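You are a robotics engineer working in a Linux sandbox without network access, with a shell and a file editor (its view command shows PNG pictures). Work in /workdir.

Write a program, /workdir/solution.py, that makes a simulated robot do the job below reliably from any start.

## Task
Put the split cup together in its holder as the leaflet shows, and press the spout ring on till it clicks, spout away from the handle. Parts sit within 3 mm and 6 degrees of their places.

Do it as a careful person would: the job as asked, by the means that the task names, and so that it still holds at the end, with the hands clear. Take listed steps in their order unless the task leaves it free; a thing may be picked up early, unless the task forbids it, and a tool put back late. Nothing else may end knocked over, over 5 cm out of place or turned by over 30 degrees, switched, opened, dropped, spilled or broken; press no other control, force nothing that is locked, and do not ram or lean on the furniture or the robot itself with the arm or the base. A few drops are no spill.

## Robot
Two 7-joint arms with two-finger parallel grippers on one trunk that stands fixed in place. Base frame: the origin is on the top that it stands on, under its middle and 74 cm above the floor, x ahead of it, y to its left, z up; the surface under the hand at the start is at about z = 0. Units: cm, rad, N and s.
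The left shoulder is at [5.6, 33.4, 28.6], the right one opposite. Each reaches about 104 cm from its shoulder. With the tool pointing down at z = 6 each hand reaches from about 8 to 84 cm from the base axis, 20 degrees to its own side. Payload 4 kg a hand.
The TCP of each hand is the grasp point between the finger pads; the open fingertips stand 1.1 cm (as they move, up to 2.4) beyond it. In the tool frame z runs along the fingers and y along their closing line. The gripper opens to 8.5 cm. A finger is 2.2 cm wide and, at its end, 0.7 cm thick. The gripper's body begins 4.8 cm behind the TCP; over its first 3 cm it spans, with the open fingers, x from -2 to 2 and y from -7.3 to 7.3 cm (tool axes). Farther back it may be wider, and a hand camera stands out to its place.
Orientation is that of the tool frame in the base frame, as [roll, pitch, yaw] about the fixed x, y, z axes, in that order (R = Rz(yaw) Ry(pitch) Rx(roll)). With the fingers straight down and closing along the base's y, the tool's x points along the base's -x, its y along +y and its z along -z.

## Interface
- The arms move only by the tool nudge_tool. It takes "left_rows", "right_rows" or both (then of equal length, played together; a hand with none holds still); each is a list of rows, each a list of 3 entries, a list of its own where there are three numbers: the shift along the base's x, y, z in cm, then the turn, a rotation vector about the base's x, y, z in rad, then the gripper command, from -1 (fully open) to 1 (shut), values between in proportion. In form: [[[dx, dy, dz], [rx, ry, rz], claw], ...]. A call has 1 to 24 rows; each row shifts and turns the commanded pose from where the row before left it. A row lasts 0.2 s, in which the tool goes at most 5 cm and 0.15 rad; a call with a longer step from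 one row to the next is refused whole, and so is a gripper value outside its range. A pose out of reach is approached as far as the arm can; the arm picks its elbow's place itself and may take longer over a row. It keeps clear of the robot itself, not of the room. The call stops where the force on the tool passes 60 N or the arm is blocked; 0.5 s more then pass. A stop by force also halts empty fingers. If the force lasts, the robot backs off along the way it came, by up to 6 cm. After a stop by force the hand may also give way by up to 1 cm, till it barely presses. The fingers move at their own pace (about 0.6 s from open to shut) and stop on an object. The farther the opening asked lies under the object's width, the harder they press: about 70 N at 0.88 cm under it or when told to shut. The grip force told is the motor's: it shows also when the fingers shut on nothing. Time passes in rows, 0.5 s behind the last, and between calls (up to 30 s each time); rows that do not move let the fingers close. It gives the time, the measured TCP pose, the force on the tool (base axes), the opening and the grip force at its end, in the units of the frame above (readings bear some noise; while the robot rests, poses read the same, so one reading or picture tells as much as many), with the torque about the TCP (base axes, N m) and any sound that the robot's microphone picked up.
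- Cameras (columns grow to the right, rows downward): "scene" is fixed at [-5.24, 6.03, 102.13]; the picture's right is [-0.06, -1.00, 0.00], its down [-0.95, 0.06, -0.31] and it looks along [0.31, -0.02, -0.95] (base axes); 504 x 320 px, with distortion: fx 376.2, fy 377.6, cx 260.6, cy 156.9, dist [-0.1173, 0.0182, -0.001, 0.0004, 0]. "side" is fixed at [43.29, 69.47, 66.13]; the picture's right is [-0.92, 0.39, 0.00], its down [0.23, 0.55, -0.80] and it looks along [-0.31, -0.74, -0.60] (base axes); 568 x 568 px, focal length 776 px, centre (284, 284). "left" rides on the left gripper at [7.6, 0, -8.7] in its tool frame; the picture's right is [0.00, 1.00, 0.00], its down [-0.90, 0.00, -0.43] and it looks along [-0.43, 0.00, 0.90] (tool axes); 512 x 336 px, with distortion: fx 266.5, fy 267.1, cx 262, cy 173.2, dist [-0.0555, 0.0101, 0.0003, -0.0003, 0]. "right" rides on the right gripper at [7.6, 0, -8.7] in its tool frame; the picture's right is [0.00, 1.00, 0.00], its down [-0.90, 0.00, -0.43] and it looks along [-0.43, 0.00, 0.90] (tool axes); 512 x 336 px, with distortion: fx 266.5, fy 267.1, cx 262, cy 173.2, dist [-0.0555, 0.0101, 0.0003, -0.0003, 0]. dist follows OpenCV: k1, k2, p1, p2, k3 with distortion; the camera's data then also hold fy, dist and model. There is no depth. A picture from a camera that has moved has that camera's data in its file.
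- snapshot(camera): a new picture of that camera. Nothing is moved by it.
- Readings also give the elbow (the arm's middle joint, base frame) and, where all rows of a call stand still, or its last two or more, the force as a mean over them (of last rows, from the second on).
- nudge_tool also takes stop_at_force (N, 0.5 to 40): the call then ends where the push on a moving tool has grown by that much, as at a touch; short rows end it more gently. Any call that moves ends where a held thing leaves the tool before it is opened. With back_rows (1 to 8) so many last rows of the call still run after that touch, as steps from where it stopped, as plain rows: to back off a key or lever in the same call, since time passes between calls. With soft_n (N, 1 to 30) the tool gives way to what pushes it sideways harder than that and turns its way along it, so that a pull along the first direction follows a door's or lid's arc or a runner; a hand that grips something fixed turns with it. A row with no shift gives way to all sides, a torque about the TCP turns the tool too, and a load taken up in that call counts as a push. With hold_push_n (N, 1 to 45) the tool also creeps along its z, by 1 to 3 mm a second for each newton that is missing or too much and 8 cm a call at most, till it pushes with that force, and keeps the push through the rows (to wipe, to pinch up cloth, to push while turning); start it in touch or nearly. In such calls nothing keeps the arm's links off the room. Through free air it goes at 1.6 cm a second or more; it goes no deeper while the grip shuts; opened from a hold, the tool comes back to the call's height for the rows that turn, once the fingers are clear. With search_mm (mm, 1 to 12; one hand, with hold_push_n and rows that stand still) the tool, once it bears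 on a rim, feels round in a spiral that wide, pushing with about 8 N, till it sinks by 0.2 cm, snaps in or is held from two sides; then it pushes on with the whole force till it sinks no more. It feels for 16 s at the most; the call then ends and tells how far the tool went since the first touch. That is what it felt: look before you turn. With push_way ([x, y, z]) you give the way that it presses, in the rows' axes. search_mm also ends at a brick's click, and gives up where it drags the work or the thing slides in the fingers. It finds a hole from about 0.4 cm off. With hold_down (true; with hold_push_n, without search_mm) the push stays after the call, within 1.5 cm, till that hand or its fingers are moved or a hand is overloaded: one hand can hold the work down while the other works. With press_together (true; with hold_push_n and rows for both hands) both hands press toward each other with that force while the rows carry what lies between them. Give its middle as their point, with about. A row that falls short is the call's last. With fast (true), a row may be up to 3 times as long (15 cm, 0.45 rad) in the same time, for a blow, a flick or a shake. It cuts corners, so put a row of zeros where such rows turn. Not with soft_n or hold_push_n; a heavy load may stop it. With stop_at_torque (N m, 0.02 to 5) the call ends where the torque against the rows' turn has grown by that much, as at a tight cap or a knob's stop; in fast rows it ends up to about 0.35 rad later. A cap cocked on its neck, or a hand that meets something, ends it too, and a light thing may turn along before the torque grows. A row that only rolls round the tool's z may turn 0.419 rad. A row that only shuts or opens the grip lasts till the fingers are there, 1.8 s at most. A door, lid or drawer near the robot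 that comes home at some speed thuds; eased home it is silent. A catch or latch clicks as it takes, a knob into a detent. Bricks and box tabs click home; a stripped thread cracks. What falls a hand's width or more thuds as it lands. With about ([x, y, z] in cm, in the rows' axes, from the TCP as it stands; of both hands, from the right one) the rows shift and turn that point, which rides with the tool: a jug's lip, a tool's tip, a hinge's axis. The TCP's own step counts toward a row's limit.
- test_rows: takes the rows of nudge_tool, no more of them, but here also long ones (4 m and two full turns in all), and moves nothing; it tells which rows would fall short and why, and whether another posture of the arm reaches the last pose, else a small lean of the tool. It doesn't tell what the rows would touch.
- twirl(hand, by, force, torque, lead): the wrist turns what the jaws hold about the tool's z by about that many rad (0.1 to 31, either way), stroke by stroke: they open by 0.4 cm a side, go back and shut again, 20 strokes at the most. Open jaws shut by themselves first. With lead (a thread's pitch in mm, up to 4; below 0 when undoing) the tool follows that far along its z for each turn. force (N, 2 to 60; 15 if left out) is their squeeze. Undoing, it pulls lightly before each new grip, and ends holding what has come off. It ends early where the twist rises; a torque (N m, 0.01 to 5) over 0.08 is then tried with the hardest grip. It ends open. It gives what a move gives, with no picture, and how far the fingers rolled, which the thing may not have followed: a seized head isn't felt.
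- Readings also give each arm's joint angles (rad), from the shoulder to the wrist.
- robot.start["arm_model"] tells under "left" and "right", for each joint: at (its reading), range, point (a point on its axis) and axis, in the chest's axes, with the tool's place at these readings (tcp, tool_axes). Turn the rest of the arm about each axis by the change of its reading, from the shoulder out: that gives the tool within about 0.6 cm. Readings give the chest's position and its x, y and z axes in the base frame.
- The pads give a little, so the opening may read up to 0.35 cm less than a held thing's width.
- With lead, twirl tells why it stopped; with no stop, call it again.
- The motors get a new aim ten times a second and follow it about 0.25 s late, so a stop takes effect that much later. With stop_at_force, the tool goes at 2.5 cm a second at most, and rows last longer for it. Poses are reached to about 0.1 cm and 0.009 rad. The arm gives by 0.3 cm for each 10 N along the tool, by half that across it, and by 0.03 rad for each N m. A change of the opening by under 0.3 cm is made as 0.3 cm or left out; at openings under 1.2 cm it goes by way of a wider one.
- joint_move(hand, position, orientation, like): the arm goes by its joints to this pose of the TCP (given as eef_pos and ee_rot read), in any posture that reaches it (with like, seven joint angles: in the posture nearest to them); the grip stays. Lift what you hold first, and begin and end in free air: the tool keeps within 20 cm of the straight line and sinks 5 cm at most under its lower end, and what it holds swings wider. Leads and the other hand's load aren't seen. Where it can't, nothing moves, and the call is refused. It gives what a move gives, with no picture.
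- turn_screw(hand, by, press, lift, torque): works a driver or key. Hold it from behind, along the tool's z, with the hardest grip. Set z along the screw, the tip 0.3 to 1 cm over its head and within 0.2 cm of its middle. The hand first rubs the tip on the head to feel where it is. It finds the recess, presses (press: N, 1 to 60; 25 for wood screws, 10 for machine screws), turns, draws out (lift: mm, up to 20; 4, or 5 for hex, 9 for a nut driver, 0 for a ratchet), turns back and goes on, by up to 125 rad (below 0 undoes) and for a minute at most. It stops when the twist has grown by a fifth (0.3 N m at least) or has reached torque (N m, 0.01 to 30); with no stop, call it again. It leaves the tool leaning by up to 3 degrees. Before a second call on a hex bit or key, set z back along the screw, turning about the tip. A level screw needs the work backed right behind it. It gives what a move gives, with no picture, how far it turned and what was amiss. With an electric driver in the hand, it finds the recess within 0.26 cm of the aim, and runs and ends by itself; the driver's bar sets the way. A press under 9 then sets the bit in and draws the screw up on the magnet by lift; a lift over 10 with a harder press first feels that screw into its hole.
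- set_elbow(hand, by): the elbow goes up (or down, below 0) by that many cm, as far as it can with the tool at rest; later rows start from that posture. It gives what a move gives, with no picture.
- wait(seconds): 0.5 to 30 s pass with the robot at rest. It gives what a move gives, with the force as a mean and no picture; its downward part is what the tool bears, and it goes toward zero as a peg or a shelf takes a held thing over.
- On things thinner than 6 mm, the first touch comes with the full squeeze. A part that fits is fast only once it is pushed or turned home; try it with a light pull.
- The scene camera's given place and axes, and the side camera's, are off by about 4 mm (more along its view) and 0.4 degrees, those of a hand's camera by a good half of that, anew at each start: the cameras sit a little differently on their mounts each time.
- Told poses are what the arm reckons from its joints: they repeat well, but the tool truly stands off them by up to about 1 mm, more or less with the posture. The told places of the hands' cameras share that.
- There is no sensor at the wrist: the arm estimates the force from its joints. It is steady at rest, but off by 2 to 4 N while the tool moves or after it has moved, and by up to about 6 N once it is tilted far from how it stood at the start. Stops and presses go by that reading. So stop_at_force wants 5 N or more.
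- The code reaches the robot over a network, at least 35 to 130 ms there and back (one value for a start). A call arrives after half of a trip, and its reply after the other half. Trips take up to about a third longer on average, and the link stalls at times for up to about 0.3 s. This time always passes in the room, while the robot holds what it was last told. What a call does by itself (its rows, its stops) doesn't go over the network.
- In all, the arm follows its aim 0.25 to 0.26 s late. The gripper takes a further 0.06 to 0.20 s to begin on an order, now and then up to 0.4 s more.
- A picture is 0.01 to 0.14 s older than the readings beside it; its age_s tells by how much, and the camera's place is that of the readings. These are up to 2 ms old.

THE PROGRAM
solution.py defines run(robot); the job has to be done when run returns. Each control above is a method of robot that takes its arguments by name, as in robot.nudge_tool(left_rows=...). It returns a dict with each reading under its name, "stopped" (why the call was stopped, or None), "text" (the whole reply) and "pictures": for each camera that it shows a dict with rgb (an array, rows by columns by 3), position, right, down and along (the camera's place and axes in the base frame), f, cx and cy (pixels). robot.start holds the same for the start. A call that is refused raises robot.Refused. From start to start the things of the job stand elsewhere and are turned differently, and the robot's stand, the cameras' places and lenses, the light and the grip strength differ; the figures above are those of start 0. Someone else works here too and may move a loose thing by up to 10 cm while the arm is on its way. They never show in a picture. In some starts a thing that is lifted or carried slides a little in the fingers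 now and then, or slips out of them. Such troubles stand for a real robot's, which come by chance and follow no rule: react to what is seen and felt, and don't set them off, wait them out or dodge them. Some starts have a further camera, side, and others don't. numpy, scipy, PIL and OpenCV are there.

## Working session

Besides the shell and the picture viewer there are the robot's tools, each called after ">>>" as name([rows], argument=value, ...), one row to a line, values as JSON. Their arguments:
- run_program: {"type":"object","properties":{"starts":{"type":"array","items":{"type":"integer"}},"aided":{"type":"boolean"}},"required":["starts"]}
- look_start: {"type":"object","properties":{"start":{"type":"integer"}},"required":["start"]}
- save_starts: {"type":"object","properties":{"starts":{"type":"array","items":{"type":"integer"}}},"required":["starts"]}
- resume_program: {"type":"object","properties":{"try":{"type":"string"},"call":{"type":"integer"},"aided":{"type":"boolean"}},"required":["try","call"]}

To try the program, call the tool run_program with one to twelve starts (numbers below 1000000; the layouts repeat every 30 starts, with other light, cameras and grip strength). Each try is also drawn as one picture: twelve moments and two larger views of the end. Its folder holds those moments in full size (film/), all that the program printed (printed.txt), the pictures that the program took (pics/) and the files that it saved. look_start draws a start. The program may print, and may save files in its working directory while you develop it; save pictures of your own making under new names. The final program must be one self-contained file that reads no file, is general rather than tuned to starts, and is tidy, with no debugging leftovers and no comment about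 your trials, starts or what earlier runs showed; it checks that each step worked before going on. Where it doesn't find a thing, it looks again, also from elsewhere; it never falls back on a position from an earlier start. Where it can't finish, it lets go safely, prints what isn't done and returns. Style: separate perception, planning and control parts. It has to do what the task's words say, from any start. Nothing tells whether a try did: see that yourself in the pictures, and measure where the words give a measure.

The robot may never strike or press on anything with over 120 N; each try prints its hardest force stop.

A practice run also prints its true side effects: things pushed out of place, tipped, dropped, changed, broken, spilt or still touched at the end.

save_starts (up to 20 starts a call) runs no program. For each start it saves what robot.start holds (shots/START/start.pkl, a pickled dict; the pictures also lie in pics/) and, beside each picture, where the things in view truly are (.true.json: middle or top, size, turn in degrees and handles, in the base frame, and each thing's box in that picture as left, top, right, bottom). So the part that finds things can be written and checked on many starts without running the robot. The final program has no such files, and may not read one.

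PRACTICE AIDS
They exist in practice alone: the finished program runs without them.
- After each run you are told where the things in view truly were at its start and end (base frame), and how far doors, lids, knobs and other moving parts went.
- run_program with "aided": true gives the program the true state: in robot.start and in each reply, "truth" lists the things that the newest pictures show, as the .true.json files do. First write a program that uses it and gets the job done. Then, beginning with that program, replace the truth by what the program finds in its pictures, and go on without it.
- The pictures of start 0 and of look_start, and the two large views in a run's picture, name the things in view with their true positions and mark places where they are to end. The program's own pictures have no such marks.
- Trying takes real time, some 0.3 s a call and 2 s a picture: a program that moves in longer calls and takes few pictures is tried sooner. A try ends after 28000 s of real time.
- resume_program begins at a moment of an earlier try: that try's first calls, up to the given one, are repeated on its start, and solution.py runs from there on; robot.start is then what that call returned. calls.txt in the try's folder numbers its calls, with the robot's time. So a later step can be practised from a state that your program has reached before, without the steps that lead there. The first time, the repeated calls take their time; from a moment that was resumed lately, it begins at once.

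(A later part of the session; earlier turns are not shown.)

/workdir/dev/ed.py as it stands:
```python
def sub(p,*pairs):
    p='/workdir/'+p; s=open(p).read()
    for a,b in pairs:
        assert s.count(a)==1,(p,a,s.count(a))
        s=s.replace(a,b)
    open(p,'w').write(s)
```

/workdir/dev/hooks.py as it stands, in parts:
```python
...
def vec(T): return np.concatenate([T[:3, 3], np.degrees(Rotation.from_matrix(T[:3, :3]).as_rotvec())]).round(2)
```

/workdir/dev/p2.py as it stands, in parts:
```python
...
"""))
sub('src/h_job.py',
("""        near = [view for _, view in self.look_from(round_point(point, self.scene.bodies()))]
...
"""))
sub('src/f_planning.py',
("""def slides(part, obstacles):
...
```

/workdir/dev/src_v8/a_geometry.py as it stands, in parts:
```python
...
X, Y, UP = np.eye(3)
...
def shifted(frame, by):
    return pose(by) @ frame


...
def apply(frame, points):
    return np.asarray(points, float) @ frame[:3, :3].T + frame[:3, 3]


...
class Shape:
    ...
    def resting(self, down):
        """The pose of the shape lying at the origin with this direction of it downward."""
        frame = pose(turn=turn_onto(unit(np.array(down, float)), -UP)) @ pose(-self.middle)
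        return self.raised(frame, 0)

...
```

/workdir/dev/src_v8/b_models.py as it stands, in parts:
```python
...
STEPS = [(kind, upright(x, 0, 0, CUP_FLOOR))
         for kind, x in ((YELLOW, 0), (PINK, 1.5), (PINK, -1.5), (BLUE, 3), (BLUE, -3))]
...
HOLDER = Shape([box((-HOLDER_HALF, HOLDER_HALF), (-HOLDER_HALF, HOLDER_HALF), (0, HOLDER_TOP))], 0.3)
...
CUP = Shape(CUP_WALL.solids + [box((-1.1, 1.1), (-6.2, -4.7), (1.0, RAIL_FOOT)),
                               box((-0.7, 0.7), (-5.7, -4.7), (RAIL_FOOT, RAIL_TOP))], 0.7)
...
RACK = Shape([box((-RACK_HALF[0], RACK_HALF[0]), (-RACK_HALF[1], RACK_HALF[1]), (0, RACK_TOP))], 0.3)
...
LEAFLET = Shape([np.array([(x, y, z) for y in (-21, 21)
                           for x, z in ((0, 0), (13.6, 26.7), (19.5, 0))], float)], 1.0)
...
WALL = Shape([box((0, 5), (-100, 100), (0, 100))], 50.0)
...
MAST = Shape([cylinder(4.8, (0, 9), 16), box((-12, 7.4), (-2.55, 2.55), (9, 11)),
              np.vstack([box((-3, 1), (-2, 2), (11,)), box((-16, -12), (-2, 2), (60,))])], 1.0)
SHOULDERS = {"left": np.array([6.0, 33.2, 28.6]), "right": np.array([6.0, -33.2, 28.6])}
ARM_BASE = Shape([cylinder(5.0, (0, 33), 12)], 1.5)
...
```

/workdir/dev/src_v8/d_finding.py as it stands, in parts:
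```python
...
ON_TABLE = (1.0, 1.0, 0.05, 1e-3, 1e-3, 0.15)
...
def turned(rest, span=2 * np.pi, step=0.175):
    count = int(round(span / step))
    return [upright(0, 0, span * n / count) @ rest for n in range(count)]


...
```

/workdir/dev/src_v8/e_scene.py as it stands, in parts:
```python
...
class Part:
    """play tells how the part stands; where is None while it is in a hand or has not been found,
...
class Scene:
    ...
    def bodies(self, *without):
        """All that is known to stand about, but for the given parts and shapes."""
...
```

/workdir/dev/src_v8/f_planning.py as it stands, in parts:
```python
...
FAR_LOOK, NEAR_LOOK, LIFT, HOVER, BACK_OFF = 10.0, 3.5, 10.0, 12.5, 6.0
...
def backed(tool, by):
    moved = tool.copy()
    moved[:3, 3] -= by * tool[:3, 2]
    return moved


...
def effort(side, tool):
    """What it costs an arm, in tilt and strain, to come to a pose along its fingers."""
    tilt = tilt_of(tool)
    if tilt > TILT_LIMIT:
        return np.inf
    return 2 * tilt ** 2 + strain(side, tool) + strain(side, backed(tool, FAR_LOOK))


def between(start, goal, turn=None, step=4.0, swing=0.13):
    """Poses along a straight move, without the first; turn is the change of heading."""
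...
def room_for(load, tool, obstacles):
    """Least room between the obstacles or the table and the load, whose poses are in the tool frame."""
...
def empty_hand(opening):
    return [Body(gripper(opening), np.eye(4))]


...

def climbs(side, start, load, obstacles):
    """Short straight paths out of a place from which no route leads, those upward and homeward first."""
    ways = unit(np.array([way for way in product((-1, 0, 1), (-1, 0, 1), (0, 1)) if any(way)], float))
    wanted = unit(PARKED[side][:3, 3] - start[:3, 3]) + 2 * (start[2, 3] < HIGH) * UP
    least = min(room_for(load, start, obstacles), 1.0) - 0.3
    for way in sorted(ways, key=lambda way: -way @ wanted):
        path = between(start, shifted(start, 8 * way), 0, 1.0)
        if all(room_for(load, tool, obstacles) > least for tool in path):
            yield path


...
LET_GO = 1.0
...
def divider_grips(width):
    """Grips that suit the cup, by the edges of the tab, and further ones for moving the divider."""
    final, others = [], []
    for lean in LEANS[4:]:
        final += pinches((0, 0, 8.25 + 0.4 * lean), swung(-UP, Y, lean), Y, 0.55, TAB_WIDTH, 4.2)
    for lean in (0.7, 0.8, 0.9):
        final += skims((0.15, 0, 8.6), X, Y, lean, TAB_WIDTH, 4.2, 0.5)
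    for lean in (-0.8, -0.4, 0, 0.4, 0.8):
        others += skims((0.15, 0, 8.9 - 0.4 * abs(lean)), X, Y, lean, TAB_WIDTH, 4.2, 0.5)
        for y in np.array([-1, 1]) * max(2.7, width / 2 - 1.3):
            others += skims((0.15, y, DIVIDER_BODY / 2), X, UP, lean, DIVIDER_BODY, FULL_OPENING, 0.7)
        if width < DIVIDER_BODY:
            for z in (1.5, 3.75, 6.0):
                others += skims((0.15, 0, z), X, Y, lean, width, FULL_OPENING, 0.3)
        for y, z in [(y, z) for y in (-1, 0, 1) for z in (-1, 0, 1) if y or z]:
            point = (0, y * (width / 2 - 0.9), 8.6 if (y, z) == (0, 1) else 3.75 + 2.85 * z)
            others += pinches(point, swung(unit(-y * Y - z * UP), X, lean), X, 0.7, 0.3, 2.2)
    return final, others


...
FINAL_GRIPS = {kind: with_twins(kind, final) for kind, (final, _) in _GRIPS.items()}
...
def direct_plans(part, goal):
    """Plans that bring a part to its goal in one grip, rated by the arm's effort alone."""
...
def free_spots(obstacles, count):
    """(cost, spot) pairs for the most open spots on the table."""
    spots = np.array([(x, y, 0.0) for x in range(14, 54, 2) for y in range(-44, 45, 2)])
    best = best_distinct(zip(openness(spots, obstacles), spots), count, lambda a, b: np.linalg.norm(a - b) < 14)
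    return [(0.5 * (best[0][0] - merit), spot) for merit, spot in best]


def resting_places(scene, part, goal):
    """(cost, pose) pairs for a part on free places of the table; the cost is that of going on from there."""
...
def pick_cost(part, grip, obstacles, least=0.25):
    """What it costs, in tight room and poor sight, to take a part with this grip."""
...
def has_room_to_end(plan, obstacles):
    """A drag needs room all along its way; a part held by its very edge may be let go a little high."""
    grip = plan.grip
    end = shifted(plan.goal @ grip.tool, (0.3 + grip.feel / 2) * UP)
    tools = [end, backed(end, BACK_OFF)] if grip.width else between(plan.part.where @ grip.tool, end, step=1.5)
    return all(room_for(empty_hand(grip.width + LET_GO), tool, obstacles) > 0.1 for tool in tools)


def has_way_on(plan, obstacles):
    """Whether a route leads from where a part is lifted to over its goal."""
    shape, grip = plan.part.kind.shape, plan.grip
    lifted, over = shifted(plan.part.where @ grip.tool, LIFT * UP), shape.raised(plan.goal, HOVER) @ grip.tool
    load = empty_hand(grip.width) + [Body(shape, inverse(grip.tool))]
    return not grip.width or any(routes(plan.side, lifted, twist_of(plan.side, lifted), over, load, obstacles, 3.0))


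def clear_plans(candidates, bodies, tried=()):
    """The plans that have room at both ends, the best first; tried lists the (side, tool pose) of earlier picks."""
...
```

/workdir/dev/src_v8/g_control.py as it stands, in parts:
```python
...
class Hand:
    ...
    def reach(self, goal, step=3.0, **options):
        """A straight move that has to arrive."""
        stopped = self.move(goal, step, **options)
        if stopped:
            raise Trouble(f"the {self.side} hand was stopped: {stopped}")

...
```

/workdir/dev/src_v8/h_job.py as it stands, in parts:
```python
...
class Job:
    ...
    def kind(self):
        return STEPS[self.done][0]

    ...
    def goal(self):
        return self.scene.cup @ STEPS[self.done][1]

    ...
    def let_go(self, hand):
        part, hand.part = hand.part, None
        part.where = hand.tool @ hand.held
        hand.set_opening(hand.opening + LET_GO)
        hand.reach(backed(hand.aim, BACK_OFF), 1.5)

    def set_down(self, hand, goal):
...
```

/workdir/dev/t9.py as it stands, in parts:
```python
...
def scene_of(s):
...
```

```bash
cd /workdir; grep -h -i "leant" runs/*/log.txt runs/*/calls.txt 2>/dev/null | cut -c1-220 | sort | uniq -c | sort -rn | head -20; grep -l -i "leant" runs/*/log.txt; grep -n "WALL" dev/src_v*/[a-h]*.py | grep -v CUP_WALL | cut -c1-200; ls -la --time-style=full-iso dev/src_v*/f_planning.py; ls -d --time-style=full-iso -l runs/03[0-7]_* | awk '{print $6,$7,$9}' | sort -k3 | awk '{split($3,a,"_"); if(a[1]!=p){print; p=a[1]}}'
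```

```text
      1    #443 t764.2 right n13 d[ 0.  0. 10.] g0.01  -> [42.25, -36.59, 15.36] [3.107, -0.687, 0.785] F[1.7, 0.1, -3.9] T[0.19, -0.06, 0.05] w4.22 q[-1.3, 0.5, -0.9, 2.4, -0.9, 0.4, 2.2] e[10, -53, 65] ['the right upper arm le
      1    #442 t761.0 right n4 d[ 1.62  1.55 -2.68] g0.01 {'stop_at_force': 12} -> [42.25, -36.64, 5.35] [3.108, -0.689, 0.784] F[1.1, 0.0, -2.8] T[0.11, -0.07, 0.1] w4.22 q[-1.3, 1.0, -1.0, 2.4, -0.8, -0.2, 2.3] e[13, -68, 50]
      1    #358 t671.2 right n24 d[24.65 15.42 26.  ] g1.00  -> [32.34, 35.58, 43.43] [3.133, -0.79, 0.791] F[-10.8, -5.7, -0.2] T[-0.65, -0.01, -0.66] w7.28 q[1.2, 0.6, -0.3, 1.0, 0.7, 1.0, -0.8] e[14, -11, 64] ['the left upper
      1    #332 t576.2 right n13 d[ 0.  0. 10.] g0.01  -> [43.12, -35.75, 14.44] [3.115, -0.688, 0.803] F[2.4, -0.7, -3.6] T[0.24, 0.09, 0.14] w4.22 q[-1.3, 0.6, -0.9, 2.3, -0.9, 0.3, 2.1] e[12, -54, 64] ['the right upper arm le
      1    #331 t573.0 right n4 d[ 1.55  1.55 -2.69] g0.01 {'stop_at_force': 12} -> [43.1, -35.72, 4.43] [3.117, -0.689, 0.801] F[2.7, -1.7, -3.0] T[0.23, -0.03, 0.35] w4.22 q[-1.3, 1.1, -1.0, 2.4, -0.8, -0.2, 2.3] e[15, -68, 49
      1    #315 t531.4 right n24 d[-8.9  16.08 30.29] g-1.00  -> [35.43, -48.92, 20.54] [-2.302, 0.005, 0.401] F[1.7, 0.2, -0.6] T[-0.05, 0.13, 0.12] w8.48 q[-0.8, 0.7, -0.1, 1.5, -0.3, 1.7, 1.2] e[25, -54, 60] ['the right forea
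      1    #308 t521.4 right n4 d[ 1.75 -4.16  3.96] g-1.00  -> [35.42, -49.03, 7.38] [-2.292, 0.005, 0.401] F[1.3, -0.3, -1.8] T[0.02, 0.08, 0.09] w8.48 q[-0.8, 1.0, -0.1, 1.5, -0.3, 1.5, 1.3] e[30, -58, 53] ['the right forearm
      1    #304 t519.8 right n17 d[  6.73  14.03 -14.05] g1.00  -> [47.63, -22.1, 9.76] [2.292, -0.003, 0.806] F[-2.7, 1.3, 3.7] T[0.19, 0.18, 0.14] w0.29 j7 -1.283 ['the right forearm leant on something, up to 5 N', 'hardest pr
      1    #301 t514.0 right n13 d[ 0.  0. 10.] g1.00  -> [40.94, -36.14, 23.94] [2.305, 0.01, -0.698] F[-0.9, -0.7, 0.3] T[0.1, 0.05, -0.15] w0.29 j7 -1.25 ['the right forearm leant on something, up to 27 N', 'hardest press of 
      1    #300 t512.9 right n24 d[ 22.79 -50.24   4.  ] g1.00  -> [41.05, -36.09, 23.32] [2.309, 0.005, -0.7] F[-1.0, -0.1, 1.0] T[0.3, 0.01, -0.02] w0.29 j7 -1.26 ['the right forearm leant on something, up to 39 N', 'hardest p
      1    #262 t434.1 right n6 d[  0.17  -0.09 -13.92] g1.00  -> [34.68, -47.46, 11.72] [-2.286, 0.0, 0.396] F[1.5, 0.9, -1.2] T[-0.04, 0.04, 0.26] w0.29 q[-1.2, 1.1, -0.9, 1.6, 0.2, 1.5, 0.7] e[17, -68, 50] ['the right upper a
      1    #258 t426.6 right n10 d[  1.51 -14.4  -12.16] g1.00  -> [34.55, -47.44, 14.68] [-2.29, -0.002, 0.395] F[1.7, -0.2, -0.2] T[0.03, 0.13, 0.3] w0.29 q[-1.3, 1.0, -0.9, 1.6, 0.2, 1.5, 0.7] e[16, -68, 50] ['the right upper
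      1    #247 t492.7 left n7 d[ 3.68 -3.59 -4.05] g0.01 {'stop_at_force': 12} -> [21.12, -11.07, 9.37] [3.11, -0.904, -0.773] F[2.0, 1.3, 0.0] T[-0.29, -0.18, -0.35] w4.21 q[-0.9, -2.1, -0.9, 2.4, 1.0, -1.7, -2.7] e[-17, 6, 5]
      1    #18 t41.7 right n8 d[1.35 2.75 0.  ] g-1.00  -> [43.67, -33.8, 21.91] [3.124, -0.731, 0.366] F[0.4, -0.5, -0.7] T[0.16, -0.14, 0.14] w8.53 q[1.5, -0.8, 1.3, 2.5, 1.6, 0.5, -1.0] e[6, -62, 59] ['the right upper arm lea
      1    #143 t274.6 right n13 d[ -4.48 -19.63 -12.17] g0.01  -> [49.78, -28.83, 22.12] [3.133, -0.719, 1.517] F[1.2, -1.4, 0.1] T[0.07, 0.3, 0.06] w4.21 q[-1.1, 0.9, -1.3, 1.7, 0.2, 1.0, 1.4] e[21, -62, 54] ['the right upper 
runs/016_start58/log.txt
runs/028_start140/log.txt
runs/028_start143/log.txt
runs/028_start152/log.txt
runs/029_start140/log.txt
runs/032_start143/log.txt
runs/033_start185/log.txt
dev/src_v3/b_models.py:102:WALL = Shape([box((0, 5), (-100, 100), (0, 100))], 50.0)
dev/src_v3/e_scene.py:35:            things.append(Body(WALL, pose(apply(self.leaflet, LEAFLET.corners)[:, 0].max() * X)))
dev/src_v4/b_models.py:102:WALL = Shape([box((0, 5), (-100, 100), (0, 100))], 50.0)
dev/src_v4/e_scene.py:35:            things.append(Body(WALL, pose(apply(self.leaflet, LEAFLET.corners)[:, 0].max() * X)))
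dev/src_v4/f_planning.py:147:    obstacles = [set_back(body, load, (start, goal)) if body.shape is WALL else body for body in obstacles]
dev/src_v5/b_models.py:101:WALL = Shape([box((0, 5), (-100, 100), (0, 100))], 50.0)
dev/src_v5/e_scene.py:35:            things.append(Body(WALL, pose(apply(self.leaflet, LEAFLET.corners)[:, 0].max() * X)))
dev/src_v5/f_planning.py:154:    obstacles = [set_back(body, load, (start, goal)) if body.shape is WALL else body for body in obstacles]
dev/src_v6/b_models.py:103:WALL = Shape([box((0, 5), (-100, 100), (0, 100))], 50.0)
dev/src_v6/b_models.py:104:SIDES = [Body(WALL, upright(0, side * SIDE_LIMIT, side * np.pi / 2)) for side in (-1, 1)]
dev/src_v6/e_scene.py:38:            things.append(Body(WALL, pose(apply(self.leaflet, LEAFLET.corners)[:, 0].max() * X)))
dev/src_v6/f_planning.py:154:    obstacles = [set_back(body, load, (start, goal)) if body.shape is WALL else body for body in obstacles]
dev/src_v7/b_models.py:103:WALL = Shape([box((0, 5), (-100, 100), (0, 100))], 50.0)
dev/src_v7/b_models.py:104:SIDES = [Body(WALL, upright(0, side * SIDE_LIMIT, side * np.pi / 2)) for side in (-1, 1)]
dev/src_v7/e_scene.py:38:            things.append(Body(WALL, pose(apply(self.leaflet, LEAFLET.corners)[:, 0].max() * X)))
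dev/src_v7/f_planning.py:154:    obstacles = [set_back(body, load, (start, goal)) if body.shape is WALL else body for body in obstacles]
dev/src_v8/b_models.py:103:WALL = Shape([box((0, 5), (-100, 100), (0, 100))], 50.0)
dev/src_v8/b_models.py:104:SIDES = [Body(WALL, upright(0, side * SIDE_LIMIT, side * np.pi / 2)) for side in (-1, 1)]
dev/src_v8/e_scene.py:38:            things.append(Body(WALL, pose(apply(self.leaflet, LEAFLET.corners)[:, 0].max() * X)))
dev/src_v8/f_planning.py:154:    obstacles = [set_back(body, load, (start, goal)) if body.shape is WALL else body for body in obstacles]
-rw-r--r-- 1 agent agent  3835 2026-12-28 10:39:32.859516922 +0000 dev/src_v0/f_planning.py
-rw-r--r-- 1 agent agent 11075 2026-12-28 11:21:20.129917553 +0000 dev/src_v1/f_planning.py
-rw-r--r-- 1 agent agent 12238 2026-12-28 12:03:25.170346227 +0000 dev/src_v2/f_planning.py
-rw-r--r-- 1 agent agent 21886 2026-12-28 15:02:57.032090830 +0000 dev/src_v3/f_planning.py
-rw-r--r-- 1 agent agent 23091 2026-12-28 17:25:06.388897485 +0000 dev/src_v4/f_planning.py
-rw-r--r-- 1 agent agent 24053 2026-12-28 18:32:18.592236308 +0000 dev/src_v5/f_planning.py
-rw-r--r-- 1 agent agent 24863 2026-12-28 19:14:11.950294072 +0000 dev/src_v6/f_planning.py
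-rw-r--r-- 1 agent agent 25055 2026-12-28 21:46:50.405774130 +0000 dev/src_v7/f_planning.py
-rw-r--r-- 1 agent agent 25641 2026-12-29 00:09:46.463644754 +0000 dev/src_v8/f_planning.py
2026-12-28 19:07:49.238120353 runs/030_start140
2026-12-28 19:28:13.318108454 runs/031_start140
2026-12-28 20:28:01.390073574 runs/032_start140
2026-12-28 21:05:39.558051622 runs/033_start140
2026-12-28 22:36:22.397998711 runs/034_start302
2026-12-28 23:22:58.149971533 runs/035_start300
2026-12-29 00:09:04.465944641 runs/036_start328
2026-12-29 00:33:45.453930244 runs/037_start211
```

View /workdir/start0/pics/000_side.png

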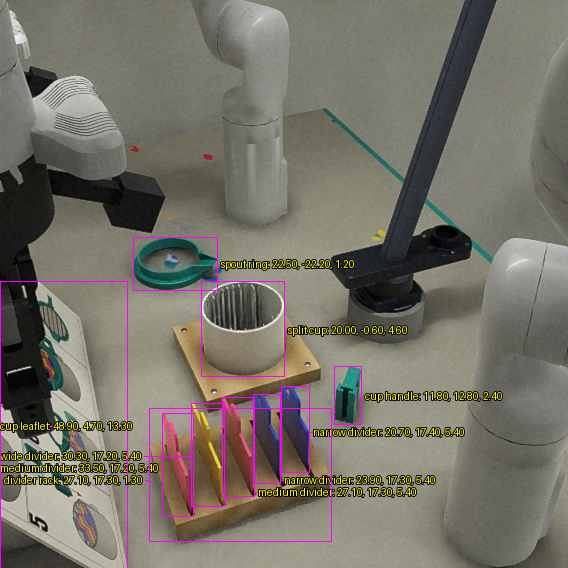

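View /workdir/start0/pics/000_scene.png

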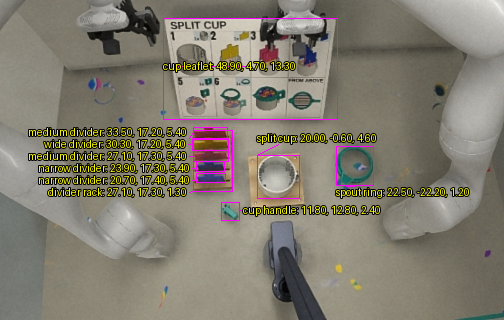

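```bash
cd /workdir/dev; cat > t32.py <<'E'
from t9 import *
# for each layout and divider step: least onward cost over all resting places for a flat divider
for lay in map(int,sys.argv[1:]):
  out=[]
  for k in (0,1,2,3,4):
    sc=scene_of(lay); ps=sc.parts
    for n in range(k): ps[n].where=sc.cup@STEPS[n][1]; ps[n].placed=True
    p=ps[k]; goal=sc.cup@STEPS[k][1]
    pl=resting_places(sc,p,goal); cs=np.array([c for c,_ in pl])
    out.append('%5.1f(%2d)'%(cs.min(),(cs<9).sum()))
  print('%2d'%lay,vec(sc.cup)[:2],round(apply(sc.leaflet, LEAFLET.corners)[:, 0].max()-sc.cup[0,3],1),' '.join(out),flush=True)
E
(python3 t32.py $(seq 0 14) > /tmp/a.txt &  python3 t32.py $(seq 15 29) > /tmp/b.txt; wait); cat /tmp/a.txt /tmp/b.txt
```

```text
 0 [20.  0.] 40.5   4.6( 6)   4.6( 6)   4.6( 6)   4.6( 6)   4.6( 6)
 1 [35.  5.] 38.9   4.8(12)  10.0( 0)   4.7(12)   5.3(10)   4.6(14)
 2 [20.  5.] 38.2   4.5( 8)   4.5( 8)   4.4(10)   4.8( 4)   4.4(10)
 3 [35. -5.] 36.6   4.9( 8)   5.0( 6)   4.7(10)   5.2( 6)   4.4(14)
 4 [20.  5.] 38.4   4.7( 4)   4.7( 4)   4.4( 8)   4.6( 4)   4.4( 8)
 5 [30.  0.] 34.2   4.9( 4)  10.0( 0)   4.9( 4)  10.0( 0)   4.6( 8)
 6 [25.  5.] 35.7   4.5( 4)   4.5( 4)   4.4( 4)  10.0( 0)   4.4( 4)
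 7 [35.  5.] 34.1   4.6( 4)  10.0( 0)   4.6( 6)   5.4( 6)   4.5(10)
 8 [25.  0.] 40.5   4.4(12)   4.4(12)   4.4(16)   4.4(12)   4.4(16)
 9 [25.  5.] 35.9   4.7( 2)   4.7( 2)   4.6( 4)  10.0( 0)   4.6( 4)
10 [25.  5.] 40.8   4.4( 6)   4.4( 8)   4.4(10)   4.4( 6)   4.4(12)
11 [20.  5.] 39.8   4.4( 6)   4.4( 6)   4.4( 6)   4.4( 8)   4.4( 6)
12 [30.  0.] 31.0  10.0( 0)  10.0( 0)  10.0( 0)  10.0( 0)   4.5( 6)
13 [30.  5.] 33.9  10.0( 0)  10.0( 0)  10.0( 0)  10.0( 0)   4.5( 8)
14 [35. -5.] 40.6   4.5(16)   4.7(14)   4.5(18)   4.6(12)   4.5(20)
15 [30.  5.] 35.2   4.5( 6)   4.5( 6)   4.4(12)  10.0( 0)   4.4(12)
16 [25. -5.] 36.5  10.0( 0)  10.0( 0)   4.4( 4)  10.0( 0)   4.4( 6)
17 [25. -5.] 39.8   4.8(10)   4.8( 2)   4.4(16)   4.4(12)   4.4(18)
18 [30. 10.] 39.7   4.9(18)   5.0(10)   4.9(18)   5.0( 8)   4.8(18)
19 [30.  0.] 38.4   4.5( 6)   4.5( 6)   4.5(12)   4.5( 4)   4.4(14)
20 [25. 10.] 40.4   4.4(20)   4.4(14)   4.4(20)   4.4(14)   4.4(20)
21 [35.  5.] 35.6   5.0( 8)  10.0( 0)   4.9(10)   5.5( 8)   4.5(10)
22 [30.  0.] 39.6   4.4(10)   4.4( 8)   4.4(12)   4.5(10)   4.4(12)
23 [25.  5.] 38.3   4.5( 4)   4.5( 4)   4.5( 6)   4.5( 2)   4.5( 6)
24 [30. -5.] 40.1   4.4(12)   4.8( 8)   4.4(16)   4.4(12)   4.4(16)
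25 [30.  0.] 38.9   4.6( 4)   4.7( 4)   4.4(12)   4.7( 2)   4.4(12)
26 [15.  0.] 39.7   4.7( 6)   5.9( 2)   4.7( 4)   6.0( 2)   4.7( 4)
27 [25.  0.] 39.8   4.4( 8)   4.4( 6)   4.4(10)   4.4( 8)   4.4(10)
28 [20.  0.] 40.0   4.6( 8)   4.6( 4)   4.6( 6)   4.6( 4)   4.6( 6)
29 [35. -5.] 40.7   4.5(12)   4.5(10)   4.4(14)   4.6(10)   4.4(18)
```

```bash
cd /workdir; cat > /tmp/p.py <<'E'
from ed import sub
sub('src/f_planning.py',
('''    for lean in (0.7, 0.8, 0.9):
''','''    for lean in (0.7, 0.8, 0.9, 0.99):
'''),
('''def climbs(side''','''def retreat(start, opening, obstacles):
    """Where a hand goes that has let go: back along the fingers, or up if there is no room behind it."""
    back = backed(start, BACK_OFF)
    return back if room_for(empty_hand(opening), back, obstacles) > 1.0 else shifted(start, BACK_OFF * UP)


def climbs(side'''),
('''    grip = plan.grip
    end = shifted(plan.goal @ grip.tool, (0.3 + grip.feel / 2) * UP)
    tools = [end, backed(end, BACK_OFF)] if grip.width else between(plan.part.where @ grip.tool, end, step=1.5)
    return all(room_for(empty_hand(grip.width + LET_GO), tool, obstacles) > 0.1 for tool in tools)
''','''    grip, opening = plan.grip, plan.grip.width + LET_GO
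    start, end = plan.part.where @ grip.tool, shifted(plan.goal @ grip.tool, (0.3 + grip.feel / 2) * UP)
    tools = [end, retreat(end, opening, obstacles)] if grip.width else between(start, end, step=1.5)
    return all(room_for(empty_hand(opening), tool, obstacles) > 0.1 for tool in tools)
'''))
sub('src/h_job.py',
('''        hand.reach(backed(hand.aim, BACK_OFF), 1.5)
''','''        hand.reach(retreat(hand.aim, hand.opening, self.scene.bodies(part)), 1.5)
'''))
E
PYTHONPATH=dev python3 /tmp/p.py; cat dev/p0.py | head -20; dev/build.sh; cd dev; (python3 t32.py $(seq 0 14) > /tmp/a.txt &  python3 t32.py $(seq 15 29) > /tmp/b.txt; wait); cat /tmp/a.txt /tmp/b.txt
```

```text
import sys, glob, time; sys.path.insert(0,'/workdir/dev')
for f in sorted(glob.glob('/workdir/src/[a-f]_*.py')): exec(compile(open(f).read(),f,'exec'))
import vis, truth_ as TR
def log(*a): print(*a)
def vec(T): return np.concatenate([T[:3, 3], np.degrees(Rotation.from_matrix(T[:3, :3]).as_rotvec())]).round(2)
np.set_printoptions(precision=3,suppress=True,linewidth=170)
CAMERA_AT=np.array([7.6,0,-8.7]); CAMERA_PITCH=0.445
def yaw_of(f): return np.arctan2(f[1,0],f[0,0])
CAM=pose(CAMERA_AT); CAM[:3,:3]=np.array([[0,1,0],[-np.cos(CAMERA_PITCH),0,-np.sin(CAMERA_PITCH)],[-np.sin(CAMERA_PITCH),0,np.cos(CAMERA_PITCH)]]).T
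def lv(path,opening=8.5,mount=None):
    p=vis.load(path)
    if 'scene' in path or 'side' in path: return View(p)
    v=View(p,View(p).told@inverse(CAM),opening)
    return v if mount is None else v.correct(mount)
def draw(fit,k=3,views=None,crop=True,gain=1):
    out={}
    for m,pl in zip(fit.matches,fit.places):
        v=m.view
        if id(v) not in out: out[id(v)]=[cv2.resize(np.clip(v.image*gain,0,255).astype(np.uint8),None,fx=k,fy=k,interpolation=cv2.INTER_CUBIC),[]]
        im=out[id(v)][0]; e=m.errors(*pl)
2193 solution.py
 0 [20.  0.] 40.5   4.6( 6)   4.6( 6)   4.6( 6)   4.6( 6)   4.6( 6)
 1 [35.  5.] 38.9   4.8(14)   4.8(10)   4.7(14)   4.7(12)   4.6(14)
 2 [20.  5.] 38.2   4.4( 8)   4.4( 8)   4.4(10)   4.5(10)   4.4(10)
 3 [35. -5.] 36.6   4.9( 8)   5.0(10)   4.7(10)   5.1( 6)   4.4(14)
 4 [20.  5.] 38.4   4.4( 8)   4.4( 8)   4.4( 8)   4.6( 6)   4.4( 8)
 5 [30.  0.] 34.2   4.6( 8)   4.6( 8)   4.6( 8)   4.9( 4)   4.4(16)
 6 [25.  5.] 35.7   4.4( 4)   4.4( 4)   4.4( 4)   4.4( 6)   4.4( 4)
 7 [35.  5.] 34.1   4.6( 8)   4.6( 8)   4.5(10)   4.7( 6)   4.5(10)
 8 [25.  0.] 40.5   4.4(12)   4.4(12)   4.4(16)   4.4(12)   4.4(16)
 9 [25.  5.] 35.9   4.6( 4)   4.6( 4)   4.6( 4)   4.7( 2)   4.4( 6)
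10 [25.  5.] 40.8   4.4( 6)   4.4( 8)   4.4(10)   4.4(10)   4.4(12)
11 [20.  5.] 39.8   4.4( 6)   4.4( 6)   4.4( 6)   4.4( 8)   4.4( 6)
12 [30.  0.] 31.0   4.5( 4)   4.7( 4)   4.4( 6)  10.0( 0)   4.4( 6)
13 [30.  5.] 33.9   4.6( 6)  10.0( 0)   4.5( 8)  10.0( 0)   4.4( 8)
14 [35. -5.] 40.6   4.5(16)   4.7(14)   4.5(18)   4.6(16)   4.5(20)
15 [30.  5.] 35.2   4.4(10)   4.4(10)   4.4(16)   4.5( 8)   4.4(16)
16 [25. -5.] 36.5  10.0( 0)  10.0( 0)   4.4( 6)   4.4( 4)   4.4( 6)
17 [25. -5.] 39.8   4.8(10)   4.8(10)   4.4(16)   4.4(18)   4.4(20)
18 [30. 10.] 39.7   4.9(18)   4.9(16)   4.9(18)   5.0(10)   4.8(18)
19 [30.  0.] 38.4   4.5( 8)   4.5(10)   4.5(12)   4.5( 8)   4.4(14)
20 [25. 10.] 40.4   4.4(20)   4.4(20)   4.4(20)   4.4(20)   4.4(20)
21 [35.  5.] 35.6   4.5(10)   5.0( 8)   4.5(10)   4.8(10)   4.5(10)
22 [30.  0.] 39.6   4.4(10)   4.4(10)   4.4(14)   4.5(12)   4.4(14)
23 [25.  5.] 38.3   4.5( 4)   4.5( 4)   4.5( 6)   4.4( 6)   4.5( 6)
24 [30. -5.] 40.1   4.4(12)   4.4(12)   4.4(16)   4.4(16)   4.4(16)
25 [30.  0.] 38.9   4.5( 8)   4.7( 4)   4.4(12)   4.7( 6)   4.4(12)
26 [15.  0.] 39.7   4.7( 6)   5.9( 2)   4.7( 4)   5.9( 2)   4.7( 4)
27 [25.  0.] 39.8   4.4( 8)   4.4( 8)   4.4(10)   4.4(10)   4.4(10)
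28 [20.  0.] 40.0   4.6( 8)   4.6( 8)   4.6( 6)   4.6( 4)   4.6( 6)
29 [35. -5.] 40.7   4.5(12)   4.5(10)   4.4(14)   4.6(12)   4.4(18)
```

```bash
cd /workdir/dev; cat > t33.py <<'E'
from t9 import *
def name(b):
    for n,s in dict(LEAFLET=LEAFLET,HOLDER=HOLDER,CUP=CUP,RACK=RACK,WALL=WALL,MAST=MAST,ARM=ARM_BASE).items():
        if b.shape is s: return n
    return b.colour
for lay,k in [(12,3),(13,1),(13,3),(16,0),(16,1)]:
    sc=scene_of(lay); ps=sc.parts
    for n in range(k): ps[n].where=sc.cup@STEPS[n][1]; ps[n].placed=True
    p=ps[k]; goal=sc.cup@STEPS[k][1]; obs=sc.bodies(p)
    for cost,(x,y,_) in free_spots(obs,3):
      cnt=np.zeros(4,int)
      for down in p.kind.downs[:1]:
        for rest in turned(p.kind.shape.resting(down),step=np.pi/4):
            there=Part(p.kind,ON_TABLE,shifted(rest,(x,y,0)))
            for pl in direct_plans(there,goal):
                cnt[0]+=1
                if not np.isfinite(pick_cost(there,pl.grip,obs)): continue
                cnt[1]+=1
                if not has_room_to_end(pl,obs): continue
                cnt[2]+=1
                if has_way_on(pl,obs): cnt[3]+=1
      print(lay,k,p.kind.name,x,y,cnt,flush=True)
    for gi,grip in enumerate(FINAL_GRIPS[p.kind]):
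        if not grip.feel or gi%2: continue
        for tw in p.kind.twins:
            end=goal@tw@grip.tool
            if min(effort(s,end) for s in SHOULDERS)==np.inf or end[2,0]<0: continue
            e=shifted(end,(0.3+grip.feel/2)*UP); r=retreat(e,3.4,obs)
            rooms=[[(round(float(a),2),n) for a,n in sorted((room_for(empty_hand(grip.width+LET_GO),t,[o]),name(o)) for o in obs)[:2]] for t in (e,r)]
            print('   way',end[:3,2].round(2),'eff',[round(float(effort(s,end)),1) for s in SHOULDERS],rooms)
E
python3 t33.py
```

```text
12 3 blue divider 42.0 24.0 [88 11  0  0]
12 3 blue divider 34.0 -42.0 [72 12  0  0]
12 3 blue divider 34.0 42.0 [72 12  0  0]
   way [-0.76  0.   -0.64] eff [2.9, 2.9] [[(-2.46, 'WALL'), (-2.17, 'LEAFLET')], [(-2.46, 'WALL'), (0.54, 'LEAFLET')]]
   way [-0.7   0.   -0.72] eff [2.5, 2.5] [[(-2.33, 'WALL'), (-0.79, 'LEAFLET')], [(-2.33, 'WALL'), (2.79, 'LEAFLET')]]
   way [-0.62  0.   -0.78] eff [2.1, 2.1] [[(-1.78, 'WALL'), (1.11, 'CUP')], [(-1.78, 'WALL'), (3.0, 'ARM')]]
   way [-0.55  0.   -0.84] eff [1.7, 1.7] [[(0.65, 'WALL'), (1.48, 'CUP')], [(0.65, 'WALL'), (3.0, 'ARM')]]
13 1 pink divider 52.0 -30.0 [72 14  0  0]
13 1 pink divider 34.0 -42.0 [72 10  0  0]
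13 1 pink divider 32.0 44.0 [72  2  0  0]
   way [-0.76  0.   -0.64] eff [3.1, 2.6] [[(-1.9, 'LEAFLET'), (-1.87, 'WALL')], [(-1.87, 'WALL'), (0.69, 'LEAFLET')]]
   way [-0.7   0.   -0.72] eff [2.7, 2.1] [[(-0.54, 'LEAFLET'), (0.23, 'WALL')], [(0.23, 'WALL'), (3.0, 'ARM')]]
   way [-0.62  0.   -0.78] eff [2.3, 1.8] [[(0.9, 'CUP'), (1.32, 'LEAFLET')], [(2.65, 'WALL'), (3.0, 'ARM')]]
   way [-0.55  0.   -0.84] eff [2.0, 1.5] [[(1.19, 'CUP'), (1.68, 'yellow')], [(1.79, 'WALL'), (3.0, 'ARM')]]
13 3 blue divider 52.0 -30.0 [72 14  0  0]
13 3 blue divider 34.0 -42.0 [72 10  0  0]
13 3 blue divider 32.0 44.0 [72  6  0  0]
   way [-0.76  0.   -0.64] eff [3.2, 2.9] [[(-2.93, 'LEAFLET'), (-2.48, 'WALL')], [(-2.48, 'WALL'), (0.23, 'LEAFLET')]]
   way [-0.7   0.   -0.72] eff [2.8, 2.2] [[(-1.53, 'LEAFLET'), (-1.27, 'WALL')], [(-1.27, 'WALL'), (1.84, 'LEAFLET')]]
   way [-0.62  0.   -0.78] eff [2.4, 1.8] [[(0.67, 'LEAFLET'), (1.11, 'CUP')], [(1.15, 'WALL'), (3.0, 'ARM')]]
   way [-0.55  0.   -0.84] eff [2.0, 1.5] [[(1.48, 'CUP'), (1.68, 'pink')], [(3.0, 'ARM'), (3.0, 'ARM')]]
16 0 yellow divider 46.0 26.0 [72  2  0  0]
16 0 yellow divider 34.0 36.0 [83  1  0  0]
16 0 yellow divider 46.0 -40.0 [76  2  0  0]
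   way [-0.76  0.   -0.64] eff [2.3, 2.9] [[(-0.47, 'LEAFLET'), (1.1, 'CUP')], [(2.2, 'WALL'), (3.0, 'ARM')]]
   way [-0.7   0.   -0.72] eff [1.9, 2.5] [[(1.17, 'CUP'), (2.28, 'LEAFLET')], [(3.0, 'ARM'), (3.0, 'ARM')]]
   way [-0.62  0.   -0.78] eff [1.5, 2.1] [[(1.41, 'CUP'), (3.0, 'ARM')], [(2.99, 'WALL'), (3.0, 'ARM')]]
   way [-0.55  0.   -0.84] eff [1.2, 1.7] [[(1.44, 'CUP'), (3.0, 'ARM')], [(3.0, 'ARM'), (3.0, 'ARM')]]
16 1 pink divider 46.0 26.0 [72  2  0  0]
16 1 pink divider 34.0 36.0 [83  1  0  0]
16 1 pink divider 46.0 -40.0 [76  2  0  0]
   way [-0.76  0.   -0.64] eff [2.4, 2.9] [[(-1.37, 'LEAFLET'), (0.59, 'CUP')], [(0.7, 'WALL'), (3.0, 'ARM')]]
   way [-0.7   0.   -0.72] eff [2.0, 2.5] [[(0.65, 'CUP'), (0.95, 'LEAFLET')], [(2.8, 'WALL'), (3.0, 'ARM')]]
   way [-0.62  0.   -0.78] eff [1.6, 2.1] [[(0.9, 'CUP'), (1.59, 'yellow')], [(1.49, 'WALL'), (3.0, 'ARM')]]
   way [-0.55  0.   -0.84] eff [1.3, 1.8] [[(1.19, 'CUP'), (1.68, 'yellow')], [(3.0, 'ARM'), (3.0, 'ARM')]]
```

```bash
cd /workdir/dev; cat > t34.py <<'E'
from t9 import *
for lay,k in [(12,3),(13,1),(13,3),(16,0),(16,1),(9,3),(26,1),(6,0)]:
    sc=scene_of(lay); ps=sc.parts
    for n in range(k): ps[n].where=sc.cup@STEPS[n][1]; ps[n].placed=True
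    p=ps[k]; goal=sc.cup@STEPS[k][1]; obs=sc.bodies(p)
    out=[]; t=time.time()
    for cost,(x,y,_) in free_spots(obs,10):
      s=''
      for rest in turned(p.kind.shape.resting(X),step=np.pi/8):
          there=Part(p.kind,ON_TABLE,shifted(rest,(x,y,0)))
          o=next(clear_plans(direct_plans(there,goal),obs),None)
          s+='.' if o is None else (o.side[0].upper() if o.cost<6 else o.side[0])
      out.append('   %.1f (%d,%d) %s'%(cost,x,y,s))
    print(lay,k,round(time.time()-t,1)); print('\n'.join(out))
E
python3 t34.py
```

```text
12 3 3.2
   0.0 (42,24) ................
   0.4 (34,-42) ................
   0.4 (34,42) ................
   0.4 (50,36) ................
   0.6 (48,-42) ................
   1.2 (14,6) ................
   1.9 (26,14) ................
   2.3 (34,-14) ................
   2.4 (20,-44) ................
   2.5 (32,-28) ................
13 1 2.9
   0.0 (52,-30) ................
   0.1 (34,-42) ................
   0.1 (32,44) ................
   0.3 (48,-44) ................
   0.4 (52,-16) ................
   0.6 (18,-12) ................
   1.5 (14,12) ................
   2.0 (52,44) ................
   2.1 (20,-44) ................
   2.1 (38,-10) ................
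13 3 3.0
   0.0 (52,-30) ................
   0.1 (34,-42) ................
   0.1 (32,44) ................
   0.3 (48,-44) ................
   0.4 (52,-16) ................
   0.6 (18,-12) ................
   1.5 (14,12) ................
   2.0 (52,44) ................
   2.1 (20,-44) ................
   2.1 (38,-10) ................
16 0 3.9
   0.0 (46,26) ................
   0.1 (34,36) ................
   0.4 (46,-40) ................
   0.4 (48,40) ..........RL....
   1.5 (32,-20) ...L........RR..
   2.0 (22,44) ............RRL.
   2.2 (18,8) .......R........
   2.5 (32,8) ................
   2.9 (32,-44) ...L............
   3.1 (14,-6) ................
16 1 3.5
   0.0 (46,26) ................
   0.1 (34,36) ................
   0.4 (46,-40) ................
   0.4 (48,40) ..........RL....
   1.5 (32,-20) ...L........RR..
   2.0 (22,44) ............RRL.
   2.2 (18,8) .......R........
   2.5 (32,8) ................
   2.9 (32,-44) ...L............
   3.1 (14,-6) ................
9 3 4.1
   0.0 (50,-22) .......L...R....
   0.2 (40,42) ................
   0.2 (48,-38) .....LL.........
   1.2 (32,-12) ............RR..
   1.3 (32,-44) ...LLL..........
   2.0 (30,18) ................
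   2.3 (14,-8) .........L......
   2.4 (18,-44) ..LLL...........
   3.0 (14,6) ................
   3.0 (18,44) ................
26 1 4.9
   0.0 (34,38) ................
   0.3 (42,-44) .....LL.........
   1.0 (46,-24) ...........R....
   2.1 (20,44) ............RR..
   2.2 (28,-6) ................
   2.3 (48,38) ................
   2.4 (22,14) ................
   2.5 (28,-44) ...LLL..........
   2.7 (14,-20) ........L.....R.
   3.2 (32,-20) ................
6 0 4.1
   0.0 (44,26) ..........L.....
   0.4 (44,40) ...........LR...
   0.4 (48,-40) ................
   1.7 (30,44) ................
   1.8 (14,-10) .........L......
   2.0 (32,-16) ...LL.......RR..
   2.0 (34,-44) ...LLL..........
   2.2 (30,18) ........r.......
   3.0 (18,-44) .RLLL....r.....R
   3.1 (14,4) ................
```

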